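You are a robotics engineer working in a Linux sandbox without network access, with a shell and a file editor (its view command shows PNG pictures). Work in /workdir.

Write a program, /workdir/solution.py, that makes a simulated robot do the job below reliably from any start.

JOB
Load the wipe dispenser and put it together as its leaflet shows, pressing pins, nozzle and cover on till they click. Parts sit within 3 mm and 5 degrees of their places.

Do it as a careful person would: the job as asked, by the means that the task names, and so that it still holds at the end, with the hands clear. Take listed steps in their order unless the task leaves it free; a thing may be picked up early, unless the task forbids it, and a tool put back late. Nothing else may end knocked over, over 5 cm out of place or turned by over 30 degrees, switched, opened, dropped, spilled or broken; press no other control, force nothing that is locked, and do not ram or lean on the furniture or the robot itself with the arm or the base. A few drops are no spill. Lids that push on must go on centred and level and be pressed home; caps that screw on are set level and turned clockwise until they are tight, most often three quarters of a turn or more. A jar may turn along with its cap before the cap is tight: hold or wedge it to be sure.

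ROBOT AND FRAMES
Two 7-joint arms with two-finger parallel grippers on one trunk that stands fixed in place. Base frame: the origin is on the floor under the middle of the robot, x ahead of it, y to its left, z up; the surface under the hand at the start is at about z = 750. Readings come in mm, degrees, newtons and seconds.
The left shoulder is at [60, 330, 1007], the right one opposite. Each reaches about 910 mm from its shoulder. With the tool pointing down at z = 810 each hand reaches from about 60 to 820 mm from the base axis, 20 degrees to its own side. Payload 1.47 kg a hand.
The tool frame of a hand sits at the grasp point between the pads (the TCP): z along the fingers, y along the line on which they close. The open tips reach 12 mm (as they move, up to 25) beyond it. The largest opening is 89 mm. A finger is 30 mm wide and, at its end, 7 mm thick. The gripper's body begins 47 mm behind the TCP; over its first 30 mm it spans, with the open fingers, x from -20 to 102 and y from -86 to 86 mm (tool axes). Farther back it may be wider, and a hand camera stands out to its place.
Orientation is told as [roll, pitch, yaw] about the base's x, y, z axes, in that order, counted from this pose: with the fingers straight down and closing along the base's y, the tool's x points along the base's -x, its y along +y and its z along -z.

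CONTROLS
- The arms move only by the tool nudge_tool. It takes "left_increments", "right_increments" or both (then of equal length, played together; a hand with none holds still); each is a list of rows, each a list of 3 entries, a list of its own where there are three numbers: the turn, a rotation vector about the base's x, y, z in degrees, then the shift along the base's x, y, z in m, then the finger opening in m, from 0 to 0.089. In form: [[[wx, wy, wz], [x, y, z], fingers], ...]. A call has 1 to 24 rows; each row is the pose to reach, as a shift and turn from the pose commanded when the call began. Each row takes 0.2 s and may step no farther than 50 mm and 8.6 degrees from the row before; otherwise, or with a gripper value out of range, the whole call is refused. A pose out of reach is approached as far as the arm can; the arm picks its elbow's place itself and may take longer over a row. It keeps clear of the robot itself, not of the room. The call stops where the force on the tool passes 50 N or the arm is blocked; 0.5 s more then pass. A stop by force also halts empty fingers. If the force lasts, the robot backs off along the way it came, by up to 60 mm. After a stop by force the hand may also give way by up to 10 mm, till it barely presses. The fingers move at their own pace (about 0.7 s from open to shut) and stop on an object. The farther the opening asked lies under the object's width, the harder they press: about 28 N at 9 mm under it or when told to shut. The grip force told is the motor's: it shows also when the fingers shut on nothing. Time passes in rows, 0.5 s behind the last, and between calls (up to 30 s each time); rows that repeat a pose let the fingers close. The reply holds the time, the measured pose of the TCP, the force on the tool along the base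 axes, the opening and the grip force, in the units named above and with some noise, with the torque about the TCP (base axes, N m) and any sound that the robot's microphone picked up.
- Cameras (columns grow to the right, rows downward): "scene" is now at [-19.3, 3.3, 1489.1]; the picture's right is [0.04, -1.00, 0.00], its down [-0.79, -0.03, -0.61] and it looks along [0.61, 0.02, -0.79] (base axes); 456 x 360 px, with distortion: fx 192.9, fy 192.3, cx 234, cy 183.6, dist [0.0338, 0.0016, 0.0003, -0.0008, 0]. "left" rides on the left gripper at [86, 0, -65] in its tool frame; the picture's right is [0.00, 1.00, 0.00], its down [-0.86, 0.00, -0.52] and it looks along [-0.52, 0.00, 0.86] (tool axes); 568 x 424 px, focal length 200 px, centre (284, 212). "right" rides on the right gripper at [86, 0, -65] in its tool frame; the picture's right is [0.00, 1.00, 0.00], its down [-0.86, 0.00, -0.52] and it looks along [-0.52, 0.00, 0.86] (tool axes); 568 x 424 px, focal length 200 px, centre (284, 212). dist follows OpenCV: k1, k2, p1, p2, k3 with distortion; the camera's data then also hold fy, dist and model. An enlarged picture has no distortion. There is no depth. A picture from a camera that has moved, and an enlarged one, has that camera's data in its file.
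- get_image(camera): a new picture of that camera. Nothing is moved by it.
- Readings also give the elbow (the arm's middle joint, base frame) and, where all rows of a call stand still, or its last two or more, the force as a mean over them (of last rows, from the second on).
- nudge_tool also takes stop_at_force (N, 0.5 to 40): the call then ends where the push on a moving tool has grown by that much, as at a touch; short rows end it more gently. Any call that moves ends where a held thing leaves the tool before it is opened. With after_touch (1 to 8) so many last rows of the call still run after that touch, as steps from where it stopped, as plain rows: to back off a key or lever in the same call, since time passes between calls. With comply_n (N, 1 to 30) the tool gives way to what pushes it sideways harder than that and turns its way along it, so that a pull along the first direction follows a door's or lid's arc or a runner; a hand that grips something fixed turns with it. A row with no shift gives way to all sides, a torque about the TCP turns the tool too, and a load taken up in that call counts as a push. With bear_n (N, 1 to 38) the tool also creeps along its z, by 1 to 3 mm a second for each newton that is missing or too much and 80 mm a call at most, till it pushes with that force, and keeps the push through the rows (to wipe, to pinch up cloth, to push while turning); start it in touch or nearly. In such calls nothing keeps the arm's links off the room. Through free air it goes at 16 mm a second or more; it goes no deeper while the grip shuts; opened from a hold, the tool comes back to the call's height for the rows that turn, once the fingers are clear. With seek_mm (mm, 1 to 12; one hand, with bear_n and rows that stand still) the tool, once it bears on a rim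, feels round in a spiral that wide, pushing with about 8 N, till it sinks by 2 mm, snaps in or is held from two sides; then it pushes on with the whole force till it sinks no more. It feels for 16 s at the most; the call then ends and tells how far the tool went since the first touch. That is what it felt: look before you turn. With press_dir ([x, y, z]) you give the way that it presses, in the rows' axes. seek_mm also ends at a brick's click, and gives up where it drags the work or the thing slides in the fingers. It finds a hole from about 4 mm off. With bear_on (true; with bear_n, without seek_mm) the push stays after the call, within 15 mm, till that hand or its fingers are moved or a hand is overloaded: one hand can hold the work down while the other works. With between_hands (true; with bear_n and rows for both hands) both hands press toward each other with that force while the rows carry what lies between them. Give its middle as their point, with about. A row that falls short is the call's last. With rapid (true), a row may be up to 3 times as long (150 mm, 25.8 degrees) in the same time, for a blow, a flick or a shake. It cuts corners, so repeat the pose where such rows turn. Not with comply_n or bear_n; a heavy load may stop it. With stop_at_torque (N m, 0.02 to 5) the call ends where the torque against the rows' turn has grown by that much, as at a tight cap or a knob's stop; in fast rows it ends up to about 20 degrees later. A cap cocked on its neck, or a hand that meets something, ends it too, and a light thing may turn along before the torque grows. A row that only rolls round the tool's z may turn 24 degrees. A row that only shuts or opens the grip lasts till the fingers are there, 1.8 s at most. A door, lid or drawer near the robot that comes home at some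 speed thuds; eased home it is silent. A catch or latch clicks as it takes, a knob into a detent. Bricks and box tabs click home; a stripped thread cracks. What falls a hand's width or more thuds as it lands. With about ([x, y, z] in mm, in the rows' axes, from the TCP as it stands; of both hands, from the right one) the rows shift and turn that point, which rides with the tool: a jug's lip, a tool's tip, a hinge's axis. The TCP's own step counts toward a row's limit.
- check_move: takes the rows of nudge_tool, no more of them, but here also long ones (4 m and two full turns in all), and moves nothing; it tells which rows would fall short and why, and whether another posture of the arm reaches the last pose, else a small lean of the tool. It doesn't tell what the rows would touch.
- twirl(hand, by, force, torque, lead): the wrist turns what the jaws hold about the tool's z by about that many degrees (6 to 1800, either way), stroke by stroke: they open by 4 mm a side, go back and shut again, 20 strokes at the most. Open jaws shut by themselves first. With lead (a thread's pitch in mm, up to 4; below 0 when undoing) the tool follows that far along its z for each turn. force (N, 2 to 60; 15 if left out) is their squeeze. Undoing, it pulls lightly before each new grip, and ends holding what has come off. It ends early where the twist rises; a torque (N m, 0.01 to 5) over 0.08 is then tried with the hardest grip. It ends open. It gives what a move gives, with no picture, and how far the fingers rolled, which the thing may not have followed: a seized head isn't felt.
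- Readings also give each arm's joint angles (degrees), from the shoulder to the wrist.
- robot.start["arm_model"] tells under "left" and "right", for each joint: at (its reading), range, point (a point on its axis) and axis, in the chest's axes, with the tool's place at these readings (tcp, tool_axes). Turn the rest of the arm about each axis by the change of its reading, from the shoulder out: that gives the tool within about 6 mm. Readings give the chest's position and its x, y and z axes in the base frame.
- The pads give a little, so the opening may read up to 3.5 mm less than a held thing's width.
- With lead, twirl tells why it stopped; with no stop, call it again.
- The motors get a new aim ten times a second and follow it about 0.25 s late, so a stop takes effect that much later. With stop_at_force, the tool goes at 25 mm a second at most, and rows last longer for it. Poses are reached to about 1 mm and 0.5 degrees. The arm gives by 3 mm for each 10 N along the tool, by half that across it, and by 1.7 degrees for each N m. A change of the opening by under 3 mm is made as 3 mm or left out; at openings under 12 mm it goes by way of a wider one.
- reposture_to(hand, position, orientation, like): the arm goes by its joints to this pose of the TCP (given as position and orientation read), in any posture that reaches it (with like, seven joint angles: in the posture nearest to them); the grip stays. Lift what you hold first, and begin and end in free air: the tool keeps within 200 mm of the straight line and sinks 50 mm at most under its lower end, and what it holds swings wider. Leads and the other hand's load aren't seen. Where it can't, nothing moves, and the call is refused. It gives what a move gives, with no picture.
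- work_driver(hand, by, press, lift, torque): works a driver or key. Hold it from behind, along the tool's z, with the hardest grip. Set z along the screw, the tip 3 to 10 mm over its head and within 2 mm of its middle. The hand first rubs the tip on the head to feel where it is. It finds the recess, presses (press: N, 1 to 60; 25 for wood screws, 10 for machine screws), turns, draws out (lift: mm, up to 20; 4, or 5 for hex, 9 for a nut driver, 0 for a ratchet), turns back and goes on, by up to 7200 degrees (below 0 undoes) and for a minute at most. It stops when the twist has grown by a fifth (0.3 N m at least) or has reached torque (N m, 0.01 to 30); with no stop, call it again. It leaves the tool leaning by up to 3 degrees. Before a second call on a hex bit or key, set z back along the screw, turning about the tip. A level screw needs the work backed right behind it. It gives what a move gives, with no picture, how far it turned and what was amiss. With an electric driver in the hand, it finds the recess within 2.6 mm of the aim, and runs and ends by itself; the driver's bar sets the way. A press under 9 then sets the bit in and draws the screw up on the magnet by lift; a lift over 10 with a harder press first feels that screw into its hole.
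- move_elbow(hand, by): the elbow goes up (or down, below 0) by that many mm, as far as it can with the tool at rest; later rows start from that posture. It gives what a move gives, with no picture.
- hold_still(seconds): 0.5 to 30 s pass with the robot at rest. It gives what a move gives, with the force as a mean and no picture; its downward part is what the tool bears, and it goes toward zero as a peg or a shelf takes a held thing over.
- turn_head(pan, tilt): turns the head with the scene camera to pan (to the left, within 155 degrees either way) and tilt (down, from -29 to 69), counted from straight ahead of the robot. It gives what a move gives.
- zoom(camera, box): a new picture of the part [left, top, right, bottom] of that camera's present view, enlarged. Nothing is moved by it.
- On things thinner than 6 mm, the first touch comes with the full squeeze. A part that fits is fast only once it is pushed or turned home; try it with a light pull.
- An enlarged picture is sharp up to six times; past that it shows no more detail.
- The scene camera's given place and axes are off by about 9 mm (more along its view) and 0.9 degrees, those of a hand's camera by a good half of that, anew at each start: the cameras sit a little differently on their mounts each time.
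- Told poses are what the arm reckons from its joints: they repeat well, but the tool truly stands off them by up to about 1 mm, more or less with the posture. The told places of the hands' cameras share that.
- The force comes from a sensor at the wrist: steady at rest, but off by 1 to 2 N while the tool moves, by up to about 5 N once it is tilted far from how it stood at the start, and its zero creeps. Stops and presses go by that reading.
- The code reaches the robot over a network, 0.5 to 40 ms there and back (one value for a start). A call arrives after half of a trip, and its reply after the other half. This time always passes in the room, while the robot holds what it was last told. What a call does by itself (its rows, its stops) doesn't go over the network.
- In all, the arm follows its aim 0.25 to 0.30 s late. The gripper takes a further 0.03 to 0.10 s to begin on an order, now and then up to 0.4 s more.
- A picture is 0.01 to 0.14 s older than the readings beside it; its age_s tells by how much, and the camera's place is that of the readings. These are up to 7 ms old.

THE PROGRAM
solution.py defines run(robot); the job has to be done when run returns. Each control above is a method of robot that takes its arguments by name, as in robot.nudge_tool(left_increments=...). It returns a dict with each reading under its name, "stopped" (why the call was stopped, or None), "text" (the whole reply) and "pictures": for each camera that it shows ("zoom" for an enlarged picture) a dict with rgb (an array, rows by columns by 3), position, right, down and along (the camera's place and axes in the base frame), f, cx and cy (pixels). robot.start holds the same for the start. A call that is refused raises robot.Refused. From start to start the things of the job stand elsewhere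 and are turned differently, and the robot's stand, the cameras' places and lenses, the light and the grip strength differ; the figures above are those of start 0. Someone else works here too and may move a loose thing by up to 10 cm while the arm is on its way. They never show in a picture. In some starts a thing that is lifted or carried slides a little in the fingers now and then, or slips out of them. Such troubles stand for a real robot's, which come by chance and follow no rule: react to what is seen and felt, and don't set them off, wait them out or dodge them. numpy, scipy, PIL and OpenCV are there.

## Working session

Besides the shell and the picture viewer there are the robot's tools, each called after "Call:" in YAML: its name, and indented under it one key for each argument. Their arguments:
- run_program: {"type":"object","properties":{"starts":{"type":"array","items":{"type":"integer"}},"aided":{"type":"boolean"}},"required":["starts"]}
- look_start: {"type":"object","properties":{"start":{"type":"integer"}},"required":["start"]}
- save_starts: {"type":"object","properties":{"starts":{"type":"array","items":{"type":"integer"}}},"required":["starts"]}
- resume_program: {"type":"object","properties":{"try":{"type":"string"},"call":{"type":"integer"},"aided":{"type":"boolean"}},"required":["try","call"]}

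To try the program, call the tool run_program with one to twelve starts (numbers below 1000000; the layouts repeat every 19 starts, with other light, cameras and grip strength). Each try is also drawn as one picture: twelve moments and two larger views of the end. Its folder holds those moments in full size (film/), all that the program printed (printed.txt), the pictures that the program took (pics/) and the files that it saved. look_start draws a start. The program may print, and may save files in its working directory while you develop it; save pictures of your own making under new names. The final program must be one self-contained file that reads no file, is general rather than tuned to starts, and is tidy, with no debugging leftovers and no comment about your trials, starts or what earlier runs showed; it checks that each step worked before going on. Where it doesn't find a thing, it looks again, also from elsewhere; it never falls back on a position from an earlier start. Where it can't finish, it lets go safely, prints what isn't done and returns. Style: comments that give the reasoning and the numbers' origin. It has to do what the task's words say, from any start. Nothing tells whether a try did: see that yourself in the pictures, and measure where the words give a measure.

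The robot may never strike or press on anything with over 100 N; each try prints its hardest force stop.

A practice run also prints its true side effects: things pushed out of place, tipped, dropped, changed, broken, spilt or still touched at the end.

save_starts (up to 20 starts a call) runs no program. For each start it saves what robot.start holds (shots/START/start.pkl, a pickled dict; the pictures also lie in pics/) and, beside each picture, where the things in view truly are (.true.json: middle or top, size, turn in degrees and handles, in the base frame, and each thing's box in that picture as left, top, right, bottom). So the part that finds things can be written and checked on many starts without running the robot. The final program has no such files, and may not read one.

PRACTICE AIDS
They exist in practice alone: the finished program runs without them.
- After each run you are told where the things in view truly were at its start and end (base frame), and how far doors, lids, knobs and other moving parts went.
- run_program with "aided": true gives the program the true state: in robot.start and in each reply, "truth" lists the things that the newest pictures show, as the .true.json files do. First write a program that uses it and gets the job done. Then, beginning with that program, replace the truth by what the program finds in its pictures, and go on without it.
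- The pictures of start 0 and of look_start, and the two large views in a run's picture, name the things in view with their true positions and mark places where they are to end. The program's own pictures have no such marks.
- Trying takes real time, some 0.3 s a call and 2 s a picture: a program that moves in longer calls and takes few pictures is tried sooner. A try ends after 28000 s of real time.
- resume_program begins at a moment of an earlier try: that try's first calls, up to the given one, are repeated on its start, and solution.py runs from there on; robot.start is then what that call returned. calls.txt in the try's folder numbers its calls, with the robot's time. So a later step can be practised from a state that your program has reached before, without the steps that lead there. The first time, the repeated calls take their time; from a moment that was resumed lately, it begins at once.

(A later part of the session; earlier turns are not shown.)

Call:
run_program:
  starts: [219,220,221,222,223,224,225,226,227,228,229,230]

```text
start 219: the program ran to its end; ended at 849 s after 590 calls; force stops 1, the hardest at 50 N; side effects: none; picture: runs/076_start219/film.png
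truly, at the start (base frame, mm): moisture pad middle [560.0, 225.0, 775.0], turned -90.0 degrees; wipe refill middle [363.0, 215.0, 770.0], turned -5.0 degrees; wipe refill middle [351.0, 333.0, 770.0], turned -97.0 degrees; weight plate middle [371.0, -111.0, 769.0], turned -111.0 degrees; side window middle [455.0, 376.0, 792.0], turned 0.0 degrees; side window middle [455.0, 336.0, 792.0], turned 0.0 degrees; dispenser lid middle [559.0, -282.0, 773.0], turned -103.0 degrees; corner pin middle [463.0, -354.0, 770.0], turned -115.0 degrees; corner pin middle [356.0, -365.0, 770.0], turned 124.0 degrees; corner pin middle [370.0, -325.0, 770.0], turned 71.0 degrees; corner pin middle [421.0, -300.0, 770.0], turned 164.0 degrees; nozzle middle [285.0, 145.0, 765.0], turned 7.0 degrees; nozzle cover middle [304.0, -327.0, 775.0], turned -13.0 degrees; dispenser case middle [500.0, 10.0, 798.0], turned -90.0 degrees; dispenser parts board middle [455.0, 10.0, 764.0], turned -90.0 degrees; dispenser leaflet middle [721.0, 50.0, 883.0], turned -90.0 degrees
truly, at the end (base frame, mm): moisture pad middle [501.0, 9.0, 779.0], turned -90.0 degrees; wipe refill middle [501.0, 9.0, 808.0], turned -90.0 degrees; wipe refill middle [502.0, 9.0, 792.0], turned -90.0 degrees; weight plate middle [501.0, 9.0, 823.0], turned -90.0 degrees; side window middle [464.0, 10.0, 804.0], turned -90.0 degrees; side window middle [537.0, 9.0, 804.0], turned -90.0 degrees; dispenser lid middle [501.0, 9.0, 839.0], turned 90.0 degrees; corner pin middle [529.0, -66.0, 838.0], turned -52.0 degrees; corner pin middle [529.0, 84.0, 838.0], turned 45.0 degrees; corner pin middle [471.0, -66.0, 838.0], turned 161.0 degrees; corner pin middle [471.0, 84.0, 837.0], turned 62.0 degrees; nozzle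 middle [501.0, 9.0, 851.0], turned 93.0 degrees; nozzle cover middle [501.0, 9.0, 863.0], turned 72.0 degrees; dispenser case middle [500.0, 9.0, 798.0], turned -90.0 degrees
truly, parts that move: navy bottle lid turns from 0 (shut) to 150 (open) degrees: -0 at the start, -0 to -0 on the way, -0 at the end
In place: moisture pad.
In place: wipe refill.
In place: wipe refill.
In place: weight plate.
In place: side window.
In place: side window.
In place: lid.
In place: corner pin.
In place: corner pin.
In place: corner pin.
In place: corner pin.
In place: nozzle.
In place: nozzle cover.
The dispenser is loaded and put together.

start 220: the program ran to its end; ended at 843 s after 582 calls; force stops 0; side effects: none; picture: runs/076_start220/film.png
truly, at the start (base frame, mm): moisture pad middle [660.0, 275.0, 775.0], turned -90.0 degrees; wipe refill middle [442.0, 389.0, 770.0], turned -124.0 degrees; wipe refill middle [473.0, 237.0, 770.0], turned 77.0 degrees; weight plate middle [435.0, -33.0, 769.0], turned -18.0 degrees; side window middle [555.0, 426.0, 792.0], turned 0.0 degrees; side window middle [555.0, 386.0, 792.0], turned 0.0 degrees; dispenser lid middle [672.0, -249.0, 773.0], turned -129.0 degrees; corner pin middle [505.0, 61.0, 770.0], turned -73.0 degrees; corner pin middle [531.0, -56.0, 770.0], turned -81.0 degrees; corner pin middle [448.0, 39.0, 770.0], turned -59.0 degrees; corner pin middle [452.0, -302.0, 770.0], turned -166.0 degrees; nozzle middle [610.0, -118.0, 770.0], turned 27.0 degrees; nozzle cover middle [387.0, -287.0, 773.0], turned 77.0 degrees; dispenser case middle [600.0, 60.0, 798.0], turned -90.0 degrees; dispenser parts board middle [555.0, 60.0, 764.0], turned -90.0 degrees; dispenser leaflet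 middle [821.0, 100.0, 883.0], turned -90.0 degrees
truly, at the end (base frame, mm): moisture pad middle [601.0, 60.0, 779.0], turned 90.0 degrees; wipe refill middle [600.0, 59.0, 808.0], turned -90.0 degrees; wipe refill middle [601.0, 60.0, 792.0], turned 90.0 degrees; weight plate middle [601.0, 60.0, 823.0], turned 90.0 degrees; side window middle [564.0, 60.0, 804.0], turned 90.0 degrees; side window middle [637.0, 60.0, 804.0], turned -90.0 degrees; dispenser lid middle [600.0, 59.0, 839.0], turned -90.0 degrees; corner pin middle [629.0, 135.0, 838.0], turned 111.0 degrees; corner pin middle [571.0, -15.0, 838.0], turned -162.0 degrees; corner pin middle [571.0, 135.0, 837.0], turned 135.0 degrees; corner pin middle [629.0, -15.0, 838.0], turned -98.0 degrees; nozzle middle [600.0, 59.0, 851.0], turned -75.0 degrees; nozzle cover middle [600.0, 59.0, 863.0], turned -43.0 degrees
truly, parts that move: navy bottle lid turns from 0 (shut) to 150 (open) degrees: -0 at the start, -0 to -0 on the way, -0 at the end
In place: moisture pad.
In place: wipe refill.
In place: wipe refill.
In place: weight plate.
In place: side window.
In place: side window.
In place: lid.
In place: corner pin.
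In place: corner pin.
In place: corner pin.
In place: corner pin.
In place: nozzle.
In place: nozzle cover.
The dispenser is loaded and put together.

start 221: the program ran to its end; ended at 936 s after 636 calls; force stops 0; side effects: none; picture: runs/076_start221/film.png
truly, at the start (base frame, mm): moisture pad middle [660.0, 225.0, 775.0], turned -90.0 degrees; wipe refill middle [529.0, 148.0, 770.0], turned 9.0 degrees; wipe refill middle [451.0, 258.0, 770.0], turned 8.0 degrees; weight plate middle [414.0, 14.0, 769.0], turned -121.0 degrees; side window middle [555.0, 376.0, 792.0], turned 0.0 degrees; side window middle [555.0, 336.0, 792.0], turned 0.0 degrees; dispenser lid middle [669.0, -269.0, 770.0], turned 167.0 degrees; corner pin middle [502.0, -344.0, 770.0], turned 1.0 degrees; corner pin middle [435.0, -144.0, 770.0], turned -3.0 degrees; corner pin middle [405.0, -84.0, 770.0], turned -38.0 degrees; corner pin middle [480.0, -207.0, 770.0], turned 27.0 degrees; nozzle middle [490.0, -111.0, 770.0], turned -31.0 degrees; nozzle cover middle [443.0, -308.0, 775.0], turned -115.0 degrees; dispenser case middle [600.0, 10.0, 798.0], turned -90.0 degrees; dispenser parts board middle [555.0, 10.0, 764.0], turned -90.0 degrees
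truly, at the end (base frame, mm): moisture pad middle [601.0, 9.0, 779.0], turned 90.0 degrees; wipe refill middle [600.0, 9.0, 808.0], turned 90.0 degrees; wipe refill middle [601.0, 10.0, 792.0], turned -90.0 degrees; weight plate middle [600.0, 10.0, 823.0], turned -90.0 degrees; side window middle [564.0, 10.0, 804.0], turned -90.0 degrees; side window middle [637.0, 10.0, 804.0], turned -90.0 degrees; dispenser lid middle [601.0, 9.0, 839.0], turned -90.0 degrees; corner pin middle [629.0, 85.0, 838.0], turned 148.0 degrees; corner pin middle [571.0, -65.0, 838.0], turned -164.0 degrees; corner pin middle [629.0, -65.0, 838.0], turned -41.0 degrees; corner pin middle [571.0, 85.0, 837.0], turned 171.0 degrees; nozzle middle [601.0, 9.0, 851.0], turned 125.0 degrees; nozzle cover middle [601.0, 9.0, 863.0], turned 55.0 degrees
truly, parts that move: navy bottle lid turns from 0 (shut) to 150 (open) degrees: -0 at the start, -0 to -0 on the way, -0 at the end
In place: moisture pad.
In place: wipe refill.
In place: wipe refill.
In place: weight plate.
In place: side window.
In place: side window.
In place: lid.
In place: corner pin.
In place: corner pin.
In place: corner pin.
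In place: corner pin.
In place: nozzle.
In place: nozzle cover.
The dispenser is loaded and put together.

start 222: the program ran to its end; ended at 922 s after 630 calls; force stops 1, the hardest at 50 N; side effects: none; picture: runs/076_start222/film.png
truly, at the start (base frame, mm): moisture pad middle [710.0, 225.0, 775.0], turned -90.0 degrees; wipe refill middle [610.0, 225.0, 770.0], turned -90.0 degrees; wipe refill middle [518.0, 204.0, 770.0], turned 83.0 degrees; weight plate middle [491.0, -62.0, 769.0], turned -74.0 degrees; side window middle [605.0, 376.0, 792.0], turned 0.0 degrees; side window middle [605.0, 336.0, 792.0], turned 0.0 degrees; dispenser lid middle [711.0, -297.0, 773.0], turned 119.0 degrees; corner pin middle [470.0, 65.0, 770.0], turned -123.0 degrees; corner pin middle [529.0, -275.0, 770.0], turned -152.0 degrees; corner pin middle [481.0, -335.0, 770.0], turned 142.0 degrees; corner pin middle [551.0, -222.0, 770.0], turned -21.0 degrees; nozzle middle [541.0, 54.0, 770.0], turned 99.0 degrees; nozzle cover middle [588.0, -333.0, 775.0], turned 88.0 degrees; dispenser parts board middle [605.0, 10.0, 764.0], turned -90.0 degrees; dispenser case middle [650.0, 10.0, 798.0], turned -90.0 degrees
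truly, at the end (base frame, mm): moisture pad middle [651.0, 11.0, 779.0], turned 90.0 degrees; wipe refill middle [651.0, 11.0, 792.0], turned 90.0 degrees; wipe refill middle [651.0, 11.0, 808.0], turned -90.0 degrees; weight plate middle [651.0, 10.0, 823.0], turned 90.0 degrees; side window middle [614.0, 10.0, 804.0], turned -90.0 degrees; side window middle [687.0, 10.0, 804.0], turned 90.0 degrees; dispenser lid middle [650.0, 10.0, 839.0], turned -90.0 degrees; corner pin middle [679.0, -66.0, 838.0], turned 104.0 degrees; corner pin middle [680.0, 84.0, 838.0], turned 112.0 degrees; corner pin middle [622.0, 85.0, 838.0], turned 86.0 degrees; corner pin middle [621.0, -65.0, 838.0], turned -165.0 degrees; nozzle middle [650.0, 10.0, 851.0], turned -23.0 degrees; nozzle cover middle [650.0, 10.0, 863.0], turned -119.0 degrees
truly, parts that move: navy bottle lid turns from 0 (shut) to 150 (open) degrees: -0 at the start, -0 to -0 on the way, -0 at the end
In place: moisture pad.
In place: wipe refill.
In place: wipe refill.
Setback: the weight plate slipped out of the fingers.
In place: weight plate.
In place: side window.
In place: side window.
In place: lid.
In place: corner pin.
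In place: corner pin.
In place: corner pin.
In place: corner pin.
Setback: the nozzle is not where it was.
In place: nozzle.
In place: nozzle cover.
The dispenser is loaded and put together.

start 223: the program ran to its end; ended at 945 s after 650 calls; force stops 0; side effects: none; picture: runs/076_start223/film.png
truly, at the start (base frame, mm): moisture pad middle [560.0, 175.0, 775.0], turned -90.0 degrees; wipe refill middle [460.0, 175.0, 770.0], turned -90.0 degrees; wipe refill middle [369.0, 208.0, 770.0], turned 85.0 degrees; weight plate middle [329.0, 16.0, 769.0], turned 36.0 degrees; side window middle [455.0, 326.0, 792.0], turned 0.0 degrees; side window middle [455.0, 286.0, 792.0], turned 0.0 degrees; dispenser lid middle [522.0, -310.0, 773.0], turned 93.0 degrees; corner pin middle [395.0, -75.0, 770.0], turned 135.0 degrees; corner pin middle [274.0, -324.0, 763.0], turned 174.0 degrees; corner pin middle [409.0, -411.0, 770.0], turned 122.0 degrees; corner pin middle [463.0, -160.0, 770.0], turned -131.0 degrees; nozzle middle [335.0, -377.0, 770.0], turned 162.0 degrees; nozzle cover middle [411.0, -198.0, 775.0], turned -12.0 degrees; dispenser case middle [500.0, -40.0, 798.0], turned -90.0 degrees; dispenser parts board middle [455.0, -40.0, 764.0], turned -90.0 degrees; dispenser leaflet middle [721.0, 0.0, 883.0], turned -90.0 degrees
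truly, at the end (base frame, mm): moisture pad middle [501.0, -40.0, 779.0], turned 90.0 degrees; wipe refill middle [500.0, -40.0, 808.0], turned 90.0 degrees; wipe refill middle [500.0, -40.0, 792.0], turned -90.0 degrees; weight plate middle [500.0, -41.0, 823.0], turned -90.0 degrees; side window middle [537.0, -41.0, 804.0], turned -90.0 degrees; side window middle [464.0, -40.0, 804.0], turned -90.0 degrees; dispenser lid middle [500.0, -40.0, 839.0], turned 90.0 degrees; corner pin middle [529.0, 35.0, 838.0], turned -24.0 degrees; corner pin middle [529.0, -115.0, 838.0], turned 145.0 degrees; corner pin middle [471.0, -115.0, 838.0], turned 47.0 degrees; corner pin middle [471.0, 35.0, 838.0], turned 176.0 degrees; nozzle middle [500.0, -40.0, 851.0], turned 10.0 degrees; nozzle cover middle [500.0, -40.0, 863.0], turned 20.0 degrees; dispenser case middle [500.0, -40.0, 798.0], turned -90.0 degrees; dispenser parts board middle [455.0, -40.0, 764.0], turned -90.0 degrees
In place: moisture pad.
Setback: the wipe refill is not where it was.
In place: wipe refill.
In place: wipe refill.
In place: weight plate.
In place: side window.
In place: side window.
In place: lid.
In place: corner pin.
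In place: corner pin.
In place: corner pin.
In place: corner pin.
In place: nozzle.
In place: nozzle cover.
The dispenser is loaded and put together.

start 224: the program ran to its end; ended at 846 s after 592 calls; force stops 0; side effects: none; picture: runs/076_start224/film.png
truly, at the start (base frame, mm): moisture pad middle [610.0, 175.0, 775.0], turned -90.0 degrees; wipe refill middle [513.0, 158.0, 770.0], turned 71.0 degrees; wipe refill middle [392.0, 183.0, 770.0], turned -95.0 degrees; weight plate middle [418.0, -10.0, 769.0], turned -24.0 degrees; side window middle [505.0, 326.0, 792.0], turned 0.0 degrees; side window middle [505.0, 286.0, 792.0], turned 0.0 degrees; dispenser lid middle [600.0, -265.0, 773.0], turned -90.0 degrees; corner pin middle [404.0, -159.0, 770.0], turned -47.0 degrees; corner pin middle [502.0, -415.0, 770.0], turned 171.0 degrees; corner pin middle [548.0, -398.0, 770.0], turned 163.0 degrees; corner pin middle [533.0, -166.0, 770.0], turned 50.0 degrees; nozzle middle [453.0, -214.0, 770.0], turned 122.0 degrees; nozzle cover middle [372.0, -357.0, 775.0], turned 123.0 degrees; dispenser case middle [550.0, -40.0, 798.0], turned -90.0 degrees; dispenser parts board middle [505.0, -40.0, 764.0], turned -90.0 degrees; dispenser leaflet middle [771.0, 0.0, 883.0], turned -90.0 degrees
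truly, at the end (base frame, mm): moisture pad middle [551.0, -41.0, 779.0], turned 90.0 degrees; wipe refill middle [551.0, -40.0, 792.0], turned -90.0 degrees; wipe refill middle [551.0, -40.0, 808.0], turned 90.0 degrees; weight plate middle [550.0, -41.0, 823.0], turned -90.0 degrees; side window middle [587.0, -41.0, 804.0], turned -90.0 degrees; side window middle [514.0, -40.0, 804.0], turned -90.0 degrees; dispenser lid middle [551.0, -40.0, 839.0], turned -90.0 degrees; corner pin middle [579.0, -115.0, 838.0], turned -70.0 degrees; corner pin middle [580.0, 35.0, 838.0], turned 111.0 degrees; corner pin middle [521.0, -115.0, 838.0], turned -88.0 degrees; corner pin middle [522.0, 35.0, 837.0], turned 73.0 degrees; nozzle middle [551.0, -40.0, 851.0], turned -125.0 degrees; nozzle cover middle [551.0, -40.0, 863.0], turned -133.0 degrees; dispenser case middle [551.0, -40.0, 798.0], turned -90.0 degrees; dispenser parts board middle [505.0, -40.0, 764.0], turned -90.0 degrees
In place: moisture pad.
In place: wipe refill.
In place: wipe refill.
In place: weight plate.
In place: side window.
In place: side window.
In place: lid.
In place: corner pin.
In place: corner pin.
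In place: corner pin.
In place: corner pin.
In place: nozzle.
In place: nozzle cover.
The dispenser is loaded and put together.

start 225: the program ran to its end; ended at 885 s after 608 calls; force stops 0; side effects: none; picture: runs/076_start225/film.png
truly, at the start (base frame, mm): moisture pad middle [510.0, 275.0, 775.0], turned -90.0 degrees; wipe refill middle [410.0, 248.0, 770.0], turned 114.0 degrees; wipe refill middle [277.0, 350.0, 770.0], turned 52.0 degrees; weight plate middle [269.0, 70.0, 769.0], turned -71.0 degrees; side window middle [405.0, 426.0, 792.0], turned 0.0 degrees; side window middle [405.0, 386.0, 792.0], turned 0.0 degrees; dispenser lid middle [505.0, -248.0, 773.0], turned 127.0 degrees; corner pin middle [342.0, 147.0, 770.0], turned 141.0 degrees; corner pin middle [249.0, -59.0, 770.0], turned 107.0 degrees; corner pin middle [396.0, -274.0, 770.0], turned -23.0 degrees; corner pin middle [430.0, -51.0, 770.0], turned -120.0 degrees; nozzle middle [330.0, -79.0, 770.0], turned -113.0 degrees; nozzle cover middle [280.0, -154.0, 775.0], turned 114.0 degrees; dispenser case middle [450.0, 60.0, 798.0], turned -90.0 degrees; dispenser parts board middle [405.0, 60.0, 764.0], turned -90.0 degrees; dispenser leaflet middle [671.0, 100.0, 883.0], turned -90.0 degrees
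truly, at the end (base frame, mm): moisture pad middle [451.0, 59.0, 779.0], turned -90.0 degrees; wipe refill middle [451.0, 60.0, 792.0], turned -90.0 degrees; wipe refill middle [451.0, 60.0, 808.0], turned -90.0 degrees; weight plate middle [450.0, 60.0, 823.0], turned 90.0 degrees; side window middle [414.0, 60.0, 804.0], turned -90.0 degrees; side window middle [487.0, 59.0, 804.0], turned 90.0 degrees; dispenser lid middle [450.0, 60.0, 839.0], turned -90.0 degrees; corner pin middle [421.0, -15.0, 838.0], turned 69.0 degrees; corner pin middle [479.0, -15.0, 837.0], turned -60.0 degrees; corner pin middle [480.0, 135.0, 837.0], turned -65.0 degrees; corner pin middle [422.0, 135.0, 837.0], turned 90.0 degrees; nozzle middle [450.0, 60.0, 851.0], turned -75.0 degrees; nozzle cover middle [450.0, 60.0, 863.0], turned 36.0 degrees; dispenser case middle [450.0, 60.0, 798.0], turned -90.0 degrees; dispenser parts board middle [405.0, 60.0, 764.0], turned -90.0 degrees
truly, parts that move: navy bottle lid turns from 0 (shut) to 150 (open) degrees: -0 at the start, -0 to -0 on the way, -0 at the end
In place: moisture pad.
In place: wipe refill.
In place: wipe refill.
In place: weight plate.
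In place: side window.
In place: side window.
In place: lid.
In place: corner pin.
In place: corner pin.
In place: corner pin.
In place: corner pin.
In place: nozzle.
In place: nozzle cover.
The dispenser is loaded and put together.

start 226: the program ran to its end; ended at 1120 s after 704 calls; force stops 0; side effects: none; picture: runs/076_start226/film.png
truly, at the start (base frame, mm): moisture pad middle [610.0, 225.0, 775.0], turned -90.0 degrees; wipe refill middle [510.0, 225.0, 770.0], turned -90.0 degrees; wipe refill middle [424.0, 186.0, 770.0], turned -108.0 degrees; weight plate middle [377.0, -77.0, 769.0], turned -150.0 degrees; side window middle [505.0, 376.0, 792.0], turned 0.0 degrees; side window middle [505.0, 336.0, 792.0], turned 0.0 degrees; dispenser lid middle [620.0, -233.0, 770.0], turned 6.0 degrees; corner pin middle [527.0, -367.0, 770.0], turned 11.0 degrees; corner pin middle [652.0, 1.0, 770.0], turned -31.0 degrees; corner pin middle [397.0, 64.0, 770.0], turned 103.0 degrees; corner pin middle [388.0, 25.0, 770.0], turned 128.0 degrees; nozzle middle [349.0, -242.0, 770.0], turned -89.0 degrees; nozzle cover middle [424.0, -305.0, 775.0], turned 52.0 degrees; dispenser case middle [550.0, 10.0, 798.0], turned -90.0 degrees; dispenser parts board middle [505.0, 10.0, 764.0], turned -90.0 degrees
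truly, at the end (base frame, mm): moisture pad middle [551.0, 10.0, 779.0], turned 90.0 degrees; wipe refill middle [551.0, 10.0, 808.0], turned -90.0 degrees; wipe refill middle [551.0, 10.0, 792.0], turned -90.0 degrees; weight plate middle [551.0, 10.0, 823.0], turned -90.0 degrees; side window middle [514.0, 10.0, 804.0], turned -90.0 degrees; side window middle [587.0, 10.0, 804.0], turned -90.0 degrees; dispenser lid middle [550.0, 10.0, 839.0], turned 90.0 degrees; corner pin middle [580.0, 85.0, 838.0], turned 61.0 degrees; corner pin middle [522.0, 85.0, 837.0], turned -106.0 degrees; corner pin middle [521.0, -65.0, 838.0], turned -79.0 degrees; corner pin middle [579.0, -65.0, 838.0], turned -61.0 degrees; nozzle middle [550.0, 10.0, 851.0], turned -168.0 degrees; nozzle cover middle [550.0, 10.0, 863.0], turned -100.0 degrees
truly, parts that move: navy bottle lid turns from 0 (shut) to 150 (open) degrees: -0 at the start, -0 to -0 on the way, -0 at the end
In place: moisture pad.
In place: wipe refill.
In place: wipe refill.
In place: weight plate.
Setback: the side window slipped out of the fingers.
In place: side window.
In place: side window.
In place: lid.
In place: corner pin.
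In place: corner pin.
In place: corner pin.
Setback: the corner pin lies where the fingers do not fit.
Setback: the corner pin lies where the fingers do not fit.
Setback: the corner pin lies where the fingers do not fit.
Setback: the corner pin lies where the fingers do not fit.
In place: corner pin.
In place: nozzle.
In place: nozzle cover.
The dispenser is loaded and put together.

start 227: the program ran to its end; ended at 868 s after 605 calls; force stops 0; side effects: none; picture: runs/076_start227/film.png
truly, at the start (base frame, mm): moisture pad middle [660.0, 175.0, 775.0], turned -90.0 degrees; wipe refill middle [458.0, 121.0, 770.0], turned 61.0 degrees; wipe refill middle [461.0, 280.0, 770.0], turned -114.0 degrees; weight plate middle [422.0, -49.0, 769.0], turned 124.0 degrees; side window middle [555.0, 326.0, 792.0], turned 0.0 degrees; side window middle [555.0, 286.0, 792.0], turned 0.0 degrees; dispenser lid middle [650.0, -265.0, 773.0], turned -90.0 degrees; corner pin middle [510.0, -421.0, 770.0], turned -82.0 degrees; corner pin middle [430.0, -142.0, 770.0], turned 140.0 degrees; corner pin middle [507.0, -169.0, 770.0], turned -144.0 degrees; corner pin middle [373.0, -380.0, 758.0], turned -176.0 degrees; nozzle middle [537.0, -380.0, 770.0], turned -2.0 degrees; nozzle cover middle [448.0, -351.0, 775.0], turned -117.0 degrees; dispenser case middle [600.0, -40.0, 798.0], turned -90.0 degrees; dispenser parts board middle [555.0, -40.0, 764.0], turned -90.0 degrees; dispenser leaflet middle [821.0, 0.0, 883.0], turned -90.0 degrees
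truly, at the end (base frame, mm): moisture pad middle [601.0, -40.0, 779.0], turned -90.0 degrees; wipe refill middle [601.0, -40.0, 792.0], turned -90.0 degrees; wipe refill middle [601.0, -40.0, 808.0], turned 90.0 degrees; weight plate middle [601.0, -40.0, 823.0], turned 90.0 degrees; side window middle [637.0, -40.0, 804.0], turned 90.0 degrees; side window middle [564.0, -40.0, 804.0], turned -90.0 degrees; dispenser lid middle [600.0, -40.0, 839.0], turned -90.0 degrees; corner pin middle [572.0, 35.0, 837.0], turned 179.0 degrees; corner pin middle [629.0, -115.0, 837.0], turned -67.0 degrees; corner pin middle [630.0, 35.0, 837.0], turned 87.0 degrees; corner pin middle [571.0, -115.0, 837.0], turned -102.0 degrees; nozzle middle [600.0, -40.0, 851.0], turned 28.0 degrees; nozzle cover middle [600.0, -40.0, 863.0], turned -115.0 degrees
In place: moisture pad.
In place: wipe refill.
In place: wipe refill.
In place: weight plate.
In place: side window.
In place: side window.
In place: lid.
In place: corner pin.
In place: corner pin.
In place: corner pin.
In place: corner pin.
In place: nozzle.
In place: nozzle cover.
The dispenser is loaded and put together.

start 228: the program ran to its end; ended at 834 s after 594 calls; force stops 0; side effects: none; picture: runs/076_start228/film.png
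truly, at the start (base frame, mm): moisture pad middle [660.0, 225.0, 775.0], turned -90.0 degrees; wipe refill middle [567.0, 189.0, 770.0], turned 68.0 degrees; wipe refill middle [461.0, 248.0, 770.0], turned 91.0 degrees; weight plate middle [447.0, 62.0, 769.0], turned -80.0 degrees; side window middle [555.0, 376.0, 792.0], turned 0.0 degrees; side window middle [555.0, 336.0, 792.0], turned 0.0 degrees; dispenser lid middle [665.0, -280.0, 773.0], turned 127.0 degrees; corner pin middle [585.0, -122.0, 770.0], turned 21.0 degrees; corner pin middle [492.0, -208.0, 770.0], turned -105.0 degrees; corner pin middle [460.0, -155.0, 770.0], turned 113.0 degrees; corner pin middle [485.0, -95.0, 770.0], turned 27.0 degrees; nozzle middle [398.0, -121.0, 770.0], turned 172.0 degrees; nozzle cover middle [488.0, -286.0, 775.0], turned -179.0 degrees; dispenser case middle [600.0, 10.0, 798.0], turned -90.0 degrees; dispenser parts board middle [555.0, 10.0, 764.0], turned -90.0 degrees
truly, at the end (base frame, mm): moisture pad middle [601.0, 9.0, 779.0], turned -90.0 degrees; wipe refill middle [601.0, 10.0, 792.0], turned 90.0 degrees; wipe refill middle [601.0, 10.0, 808.0], turned 90.0 degrees; weight plate middle [601.0, 10.0, 823.0], turned 90.0 degrees; side window middle [564.0, 10.0, 804.0], turned -90.0 degrees; side window middle [637.0, 9.0, 804.0], turned -90.0 degrees; dispenser lid middle [601.0, 9.0, 839.0], turned 90.0 degrees; corner pin middle [571.0, 84.0, 837.0], turned 42.0 degrees; corner pin middle [629.0, 85.0, 838.0], turned 86.0 degrees; corner pin middle [630.0, -65.0, 838.0], turned -64.0 degrees; corner pin middle [572.0, -66.0, 838.0], turned -164.0 degrees; nozzle middle [601.0, 9.0, 851.0], turned 135.0 degrees; nozzle cover middle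 [601.0, 9.0, 863.0], turned 77.0 degrees
truly, parts that move: navy bottle lid turns from 0 (shut) to 150 (open) degrees: -0 at the start, -0 to -0 on the way, -0 at the end
In place: moisture pad.
Setback: the wipe refill is not where it was.
In place: wipe refill.
In place: wipe refill.
In place: weight plate.
In place: side window.
In place: side window.
In place: lid.
In place: corner pin.
In place: corner pin.
In place: corner pin.
In place: corner pin.
In place: nozzle.
In place: nozzle cover.
The dispenser is loaded and put together.

start 229: the program ran to its end; ended at 817 s after 567 calls; force stops 0; side effects: none; picture: runs/076_start229/film.png
truly, at the start (base frame, mm): moisture pad middle [660.0, 175.0, 775.0], turned -90.0 degrees; wipe refill middle [433.0, 149.0, 770.0], turned -85.0 degrees; wipe refill middle [450.0, 293.0, 770.0], turned 0.0 degrees; weight plate middle [477.0, -46.0, 769.0], turned -122.0 degrees; side window middle [555.0, 326.0, 792.0], turned 0.0 degrees; side window middle [555.0, 286.0, 792.0], turned 0.0 degrees; dispenser lid middle [671.0, -336.0, 773.0], turned -123.0 degrees; corner pin middle [460.0, 63.0, 770.0], turned 73.0 degrees; corner pin middle [442.0, -269.0, 770.0], turned -80.0 degrees; corner pin middle [583.0, -172.0, 770.0], turned 43.0 degrees; corner pin middle [506.0, -424.0, 770.0], turned -115.0 degrees; nozzle middle [403.0, -188.0, 770.0], turned -16.0 degrees; nozzle cover middle [426.0, -391.0, 775.0], turned 32.0 degrees; dispenser case middle [600.0, -40.0, 798.0], turned -90.0 degrees; dispenser parts board middle [555.0, -40.0, 764.0], turned -90.0 degrees
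truly, at the end (base frame, mm): moisture pad middle [601.0, -40.0, 779.0], turned 90.0 degrees; wipe refill middle [600.0, -41.0, 792.0], turned -90.0 degrees; wipe refill middle [601.0, -40.0, 808.0], turned -90.0 degrees; weight plate middle [601.0, -40.0, 823.0], turned 90.0 degrees; side window middle [637.0, -40.0, 804.0], turned -90.0 degrees; side window middle [564.0, -40.0, 804.0], turned -90.0 degrees; dispenser lid middle [601.0, -41.0, 839.0], turned -90.0 degrees; corner pin middle [630.0, 35.0, 838.0], turned 61.0 degrees; corner pin middle [571.0, -115.0, 838.0], turned -101.0 degrees; corner pin middle [572.0, 35.0, 838.0], turned 73.0 degrees; corner pin middle [629.0, -115.0, 838.0], turned -59.0 degrees; nozzle middle [601.0, -41.0, 851.0], turned -38.0 degrees; nozzle cover middle [601.0, -41.0, 863.0], turned 140.0 degrees
truly, parts that move: navy bottle lid turns from 0 (shut) to 150 (open) degrees: -0 at the start, -0 to -0 on the way, -0 at the end
In place: moisture pad.
In place: wipe refill.
In place: wipe refill.
In place: weight plate.
In place: side window.
In place: side window.
In place: lid.
In place: corner pin.
In place: corner pin.
In place: corner pin.
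In place: corner pin.
In place: nozzle.
In place: nozzle cover.
The dispenser is loaded and put together.

start 230: the program ran to its end; ended at 1022 s after 660 calls; force stops 0; side effects: none; picture: runs/076_start230/film.png
truly, at the start (base frame, mm): moisture pad middle [560.0, 225.0, 775.0], turned -90.0 degrees; wipe refill middle [451.0, 231.0, 770.0], turned -70.0 degrees; wipe refill middle [308.0, 251.0, 770.0], turned -98.0 degrees; weight plate middle [365.0, -206.0, 769.0], turned 8.0 degrees; side window middle [455.0, 376.0, 792.0], turned 0.0 degrees; side window middle [455.0, 336.0, 792.0], turned 0.0 degrees; dispenser lid middle [579.0, -267.0, 773.0], turned -117.0 degrees; corner pin middle [286.0, -129.0, 763.0], turned -95.0 degrees; corner pin middle [397.0, -327.0, 770.0], turned -10.0 degrees; corner pin middle [483.0, -377.0, 770.0], turned -4.0 degrees; corner pin middle [479.0, -229.0, 770.0], turned -71.0 degrees; nozzle middle [286.0, 138.0, 765.0], turned -81.0 degrees; nozzle cover middle [319.0, -340.0, 775.0], turned -61.0 degrees; dispenser case middle [500.0, 10.0, 798.0], turned -90.0 degrees; dispenser parts board middle [455.0, 10.0, 764.0], turned -90.0 degrees; dispenser leaflet middle [721.0, 50.0, 883.0], turned -90.0 degrees
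truly, at the end (base frame, mm): moisture pad middle [501.0, 10.0, 779.0], turned -90.0 degrees; wipe refill middle [501.0, 9.0, 792.0], turned -90.0 degrees; wipe refill middle [502.0, 10.0, 808.0], turned 90.0 degrees; weight plate middle [501.0, 10.0, 823.0], turned 90.0 degrees; side window middle [464.0, 10.0, 804.0], turned -90.0 degrees; side window middle [537.0, 10.0, 804.0], turned -90.0 degrees; dispenser lid middle [501.0, 10.0, 839.0], turned -90.0 degrees; corner pin middle [471.0, 85.0, 837.0], turned 72.0 degrees; corner pin middle [472.0, -65.0, 837.0], turned 33.0 degrees; corner pin middle [530.0, -65.0, 838.0], turned -48.0 degrees; corner pin middle [529.0, 85.0, 838.0], turned -86.0 degrees; nozzle middle [501.0, 10.0, 851.0], turned -16.0 degrees; nozzle cover middle [501.0, 10.0, 863.0], turned -121.0 degrees; dispenser case middle [500.0, 10.0, 798.0], turned -90.0 degrees
truly, parts that move: navy bottle lid turns from 0 (shut) to 150 (open) degrees: -0 at the start, -0 to -0 on the way, -0 at the end
In place: moisture pad.
Setback: the wipe refill is not where it was.
In place: wipe refill.
In place: wipe refill.
In place: weight plate.
In place: side window.
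In place: side window.
In place: lid.
In place: corner pin.
In place: corner pin.
In place: corner pin.
Setback: the corner pin is not where it was.
Setback: the corner pin lies where the fingers do not fit.
In place: corner pin.
In place: nozzle.
In place: nozzle cover.
The dispenser is loaded and put together.
```

```bash
cd /workdir && cmp solution.py final_v076.py && echo same && wc -l solution.py && python3 -m py_compile solution.py && echo compiles && ls runs | tail -14 && ls runs/076_start226
```

```text
same
2206 solution.py
compiles
074_start211
075_start211
076_start219
076_start220
076_start221
076_start222
076_start223
076_start224
076_start225
076_start226
076_start227
076_start228
076_start229
076_start230
calls.txt
film
film.png
pics
printed.txt
solution.py
```

View /workdir/runs/076_start226/film.png

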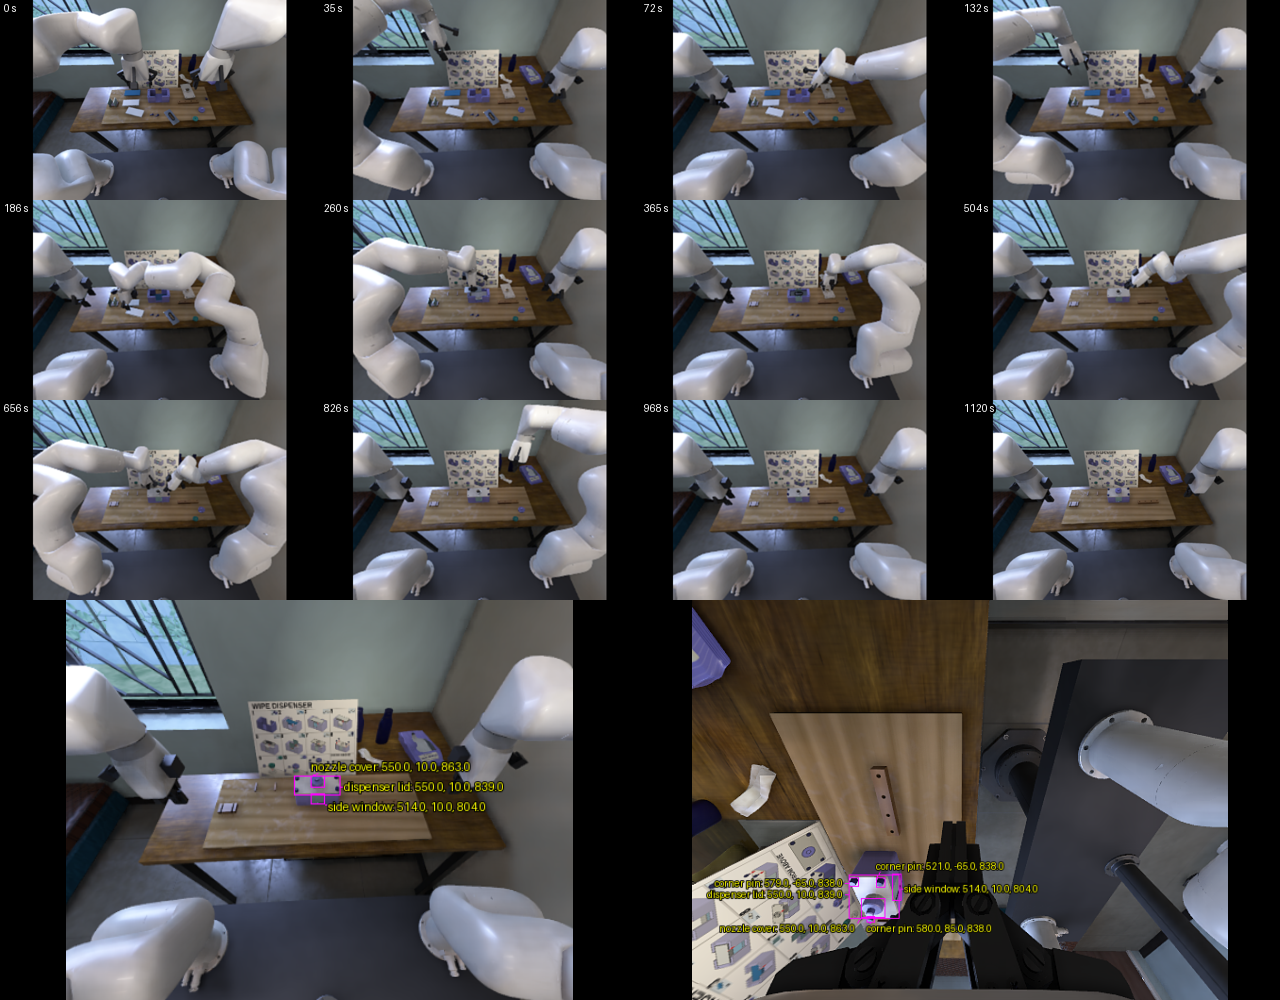

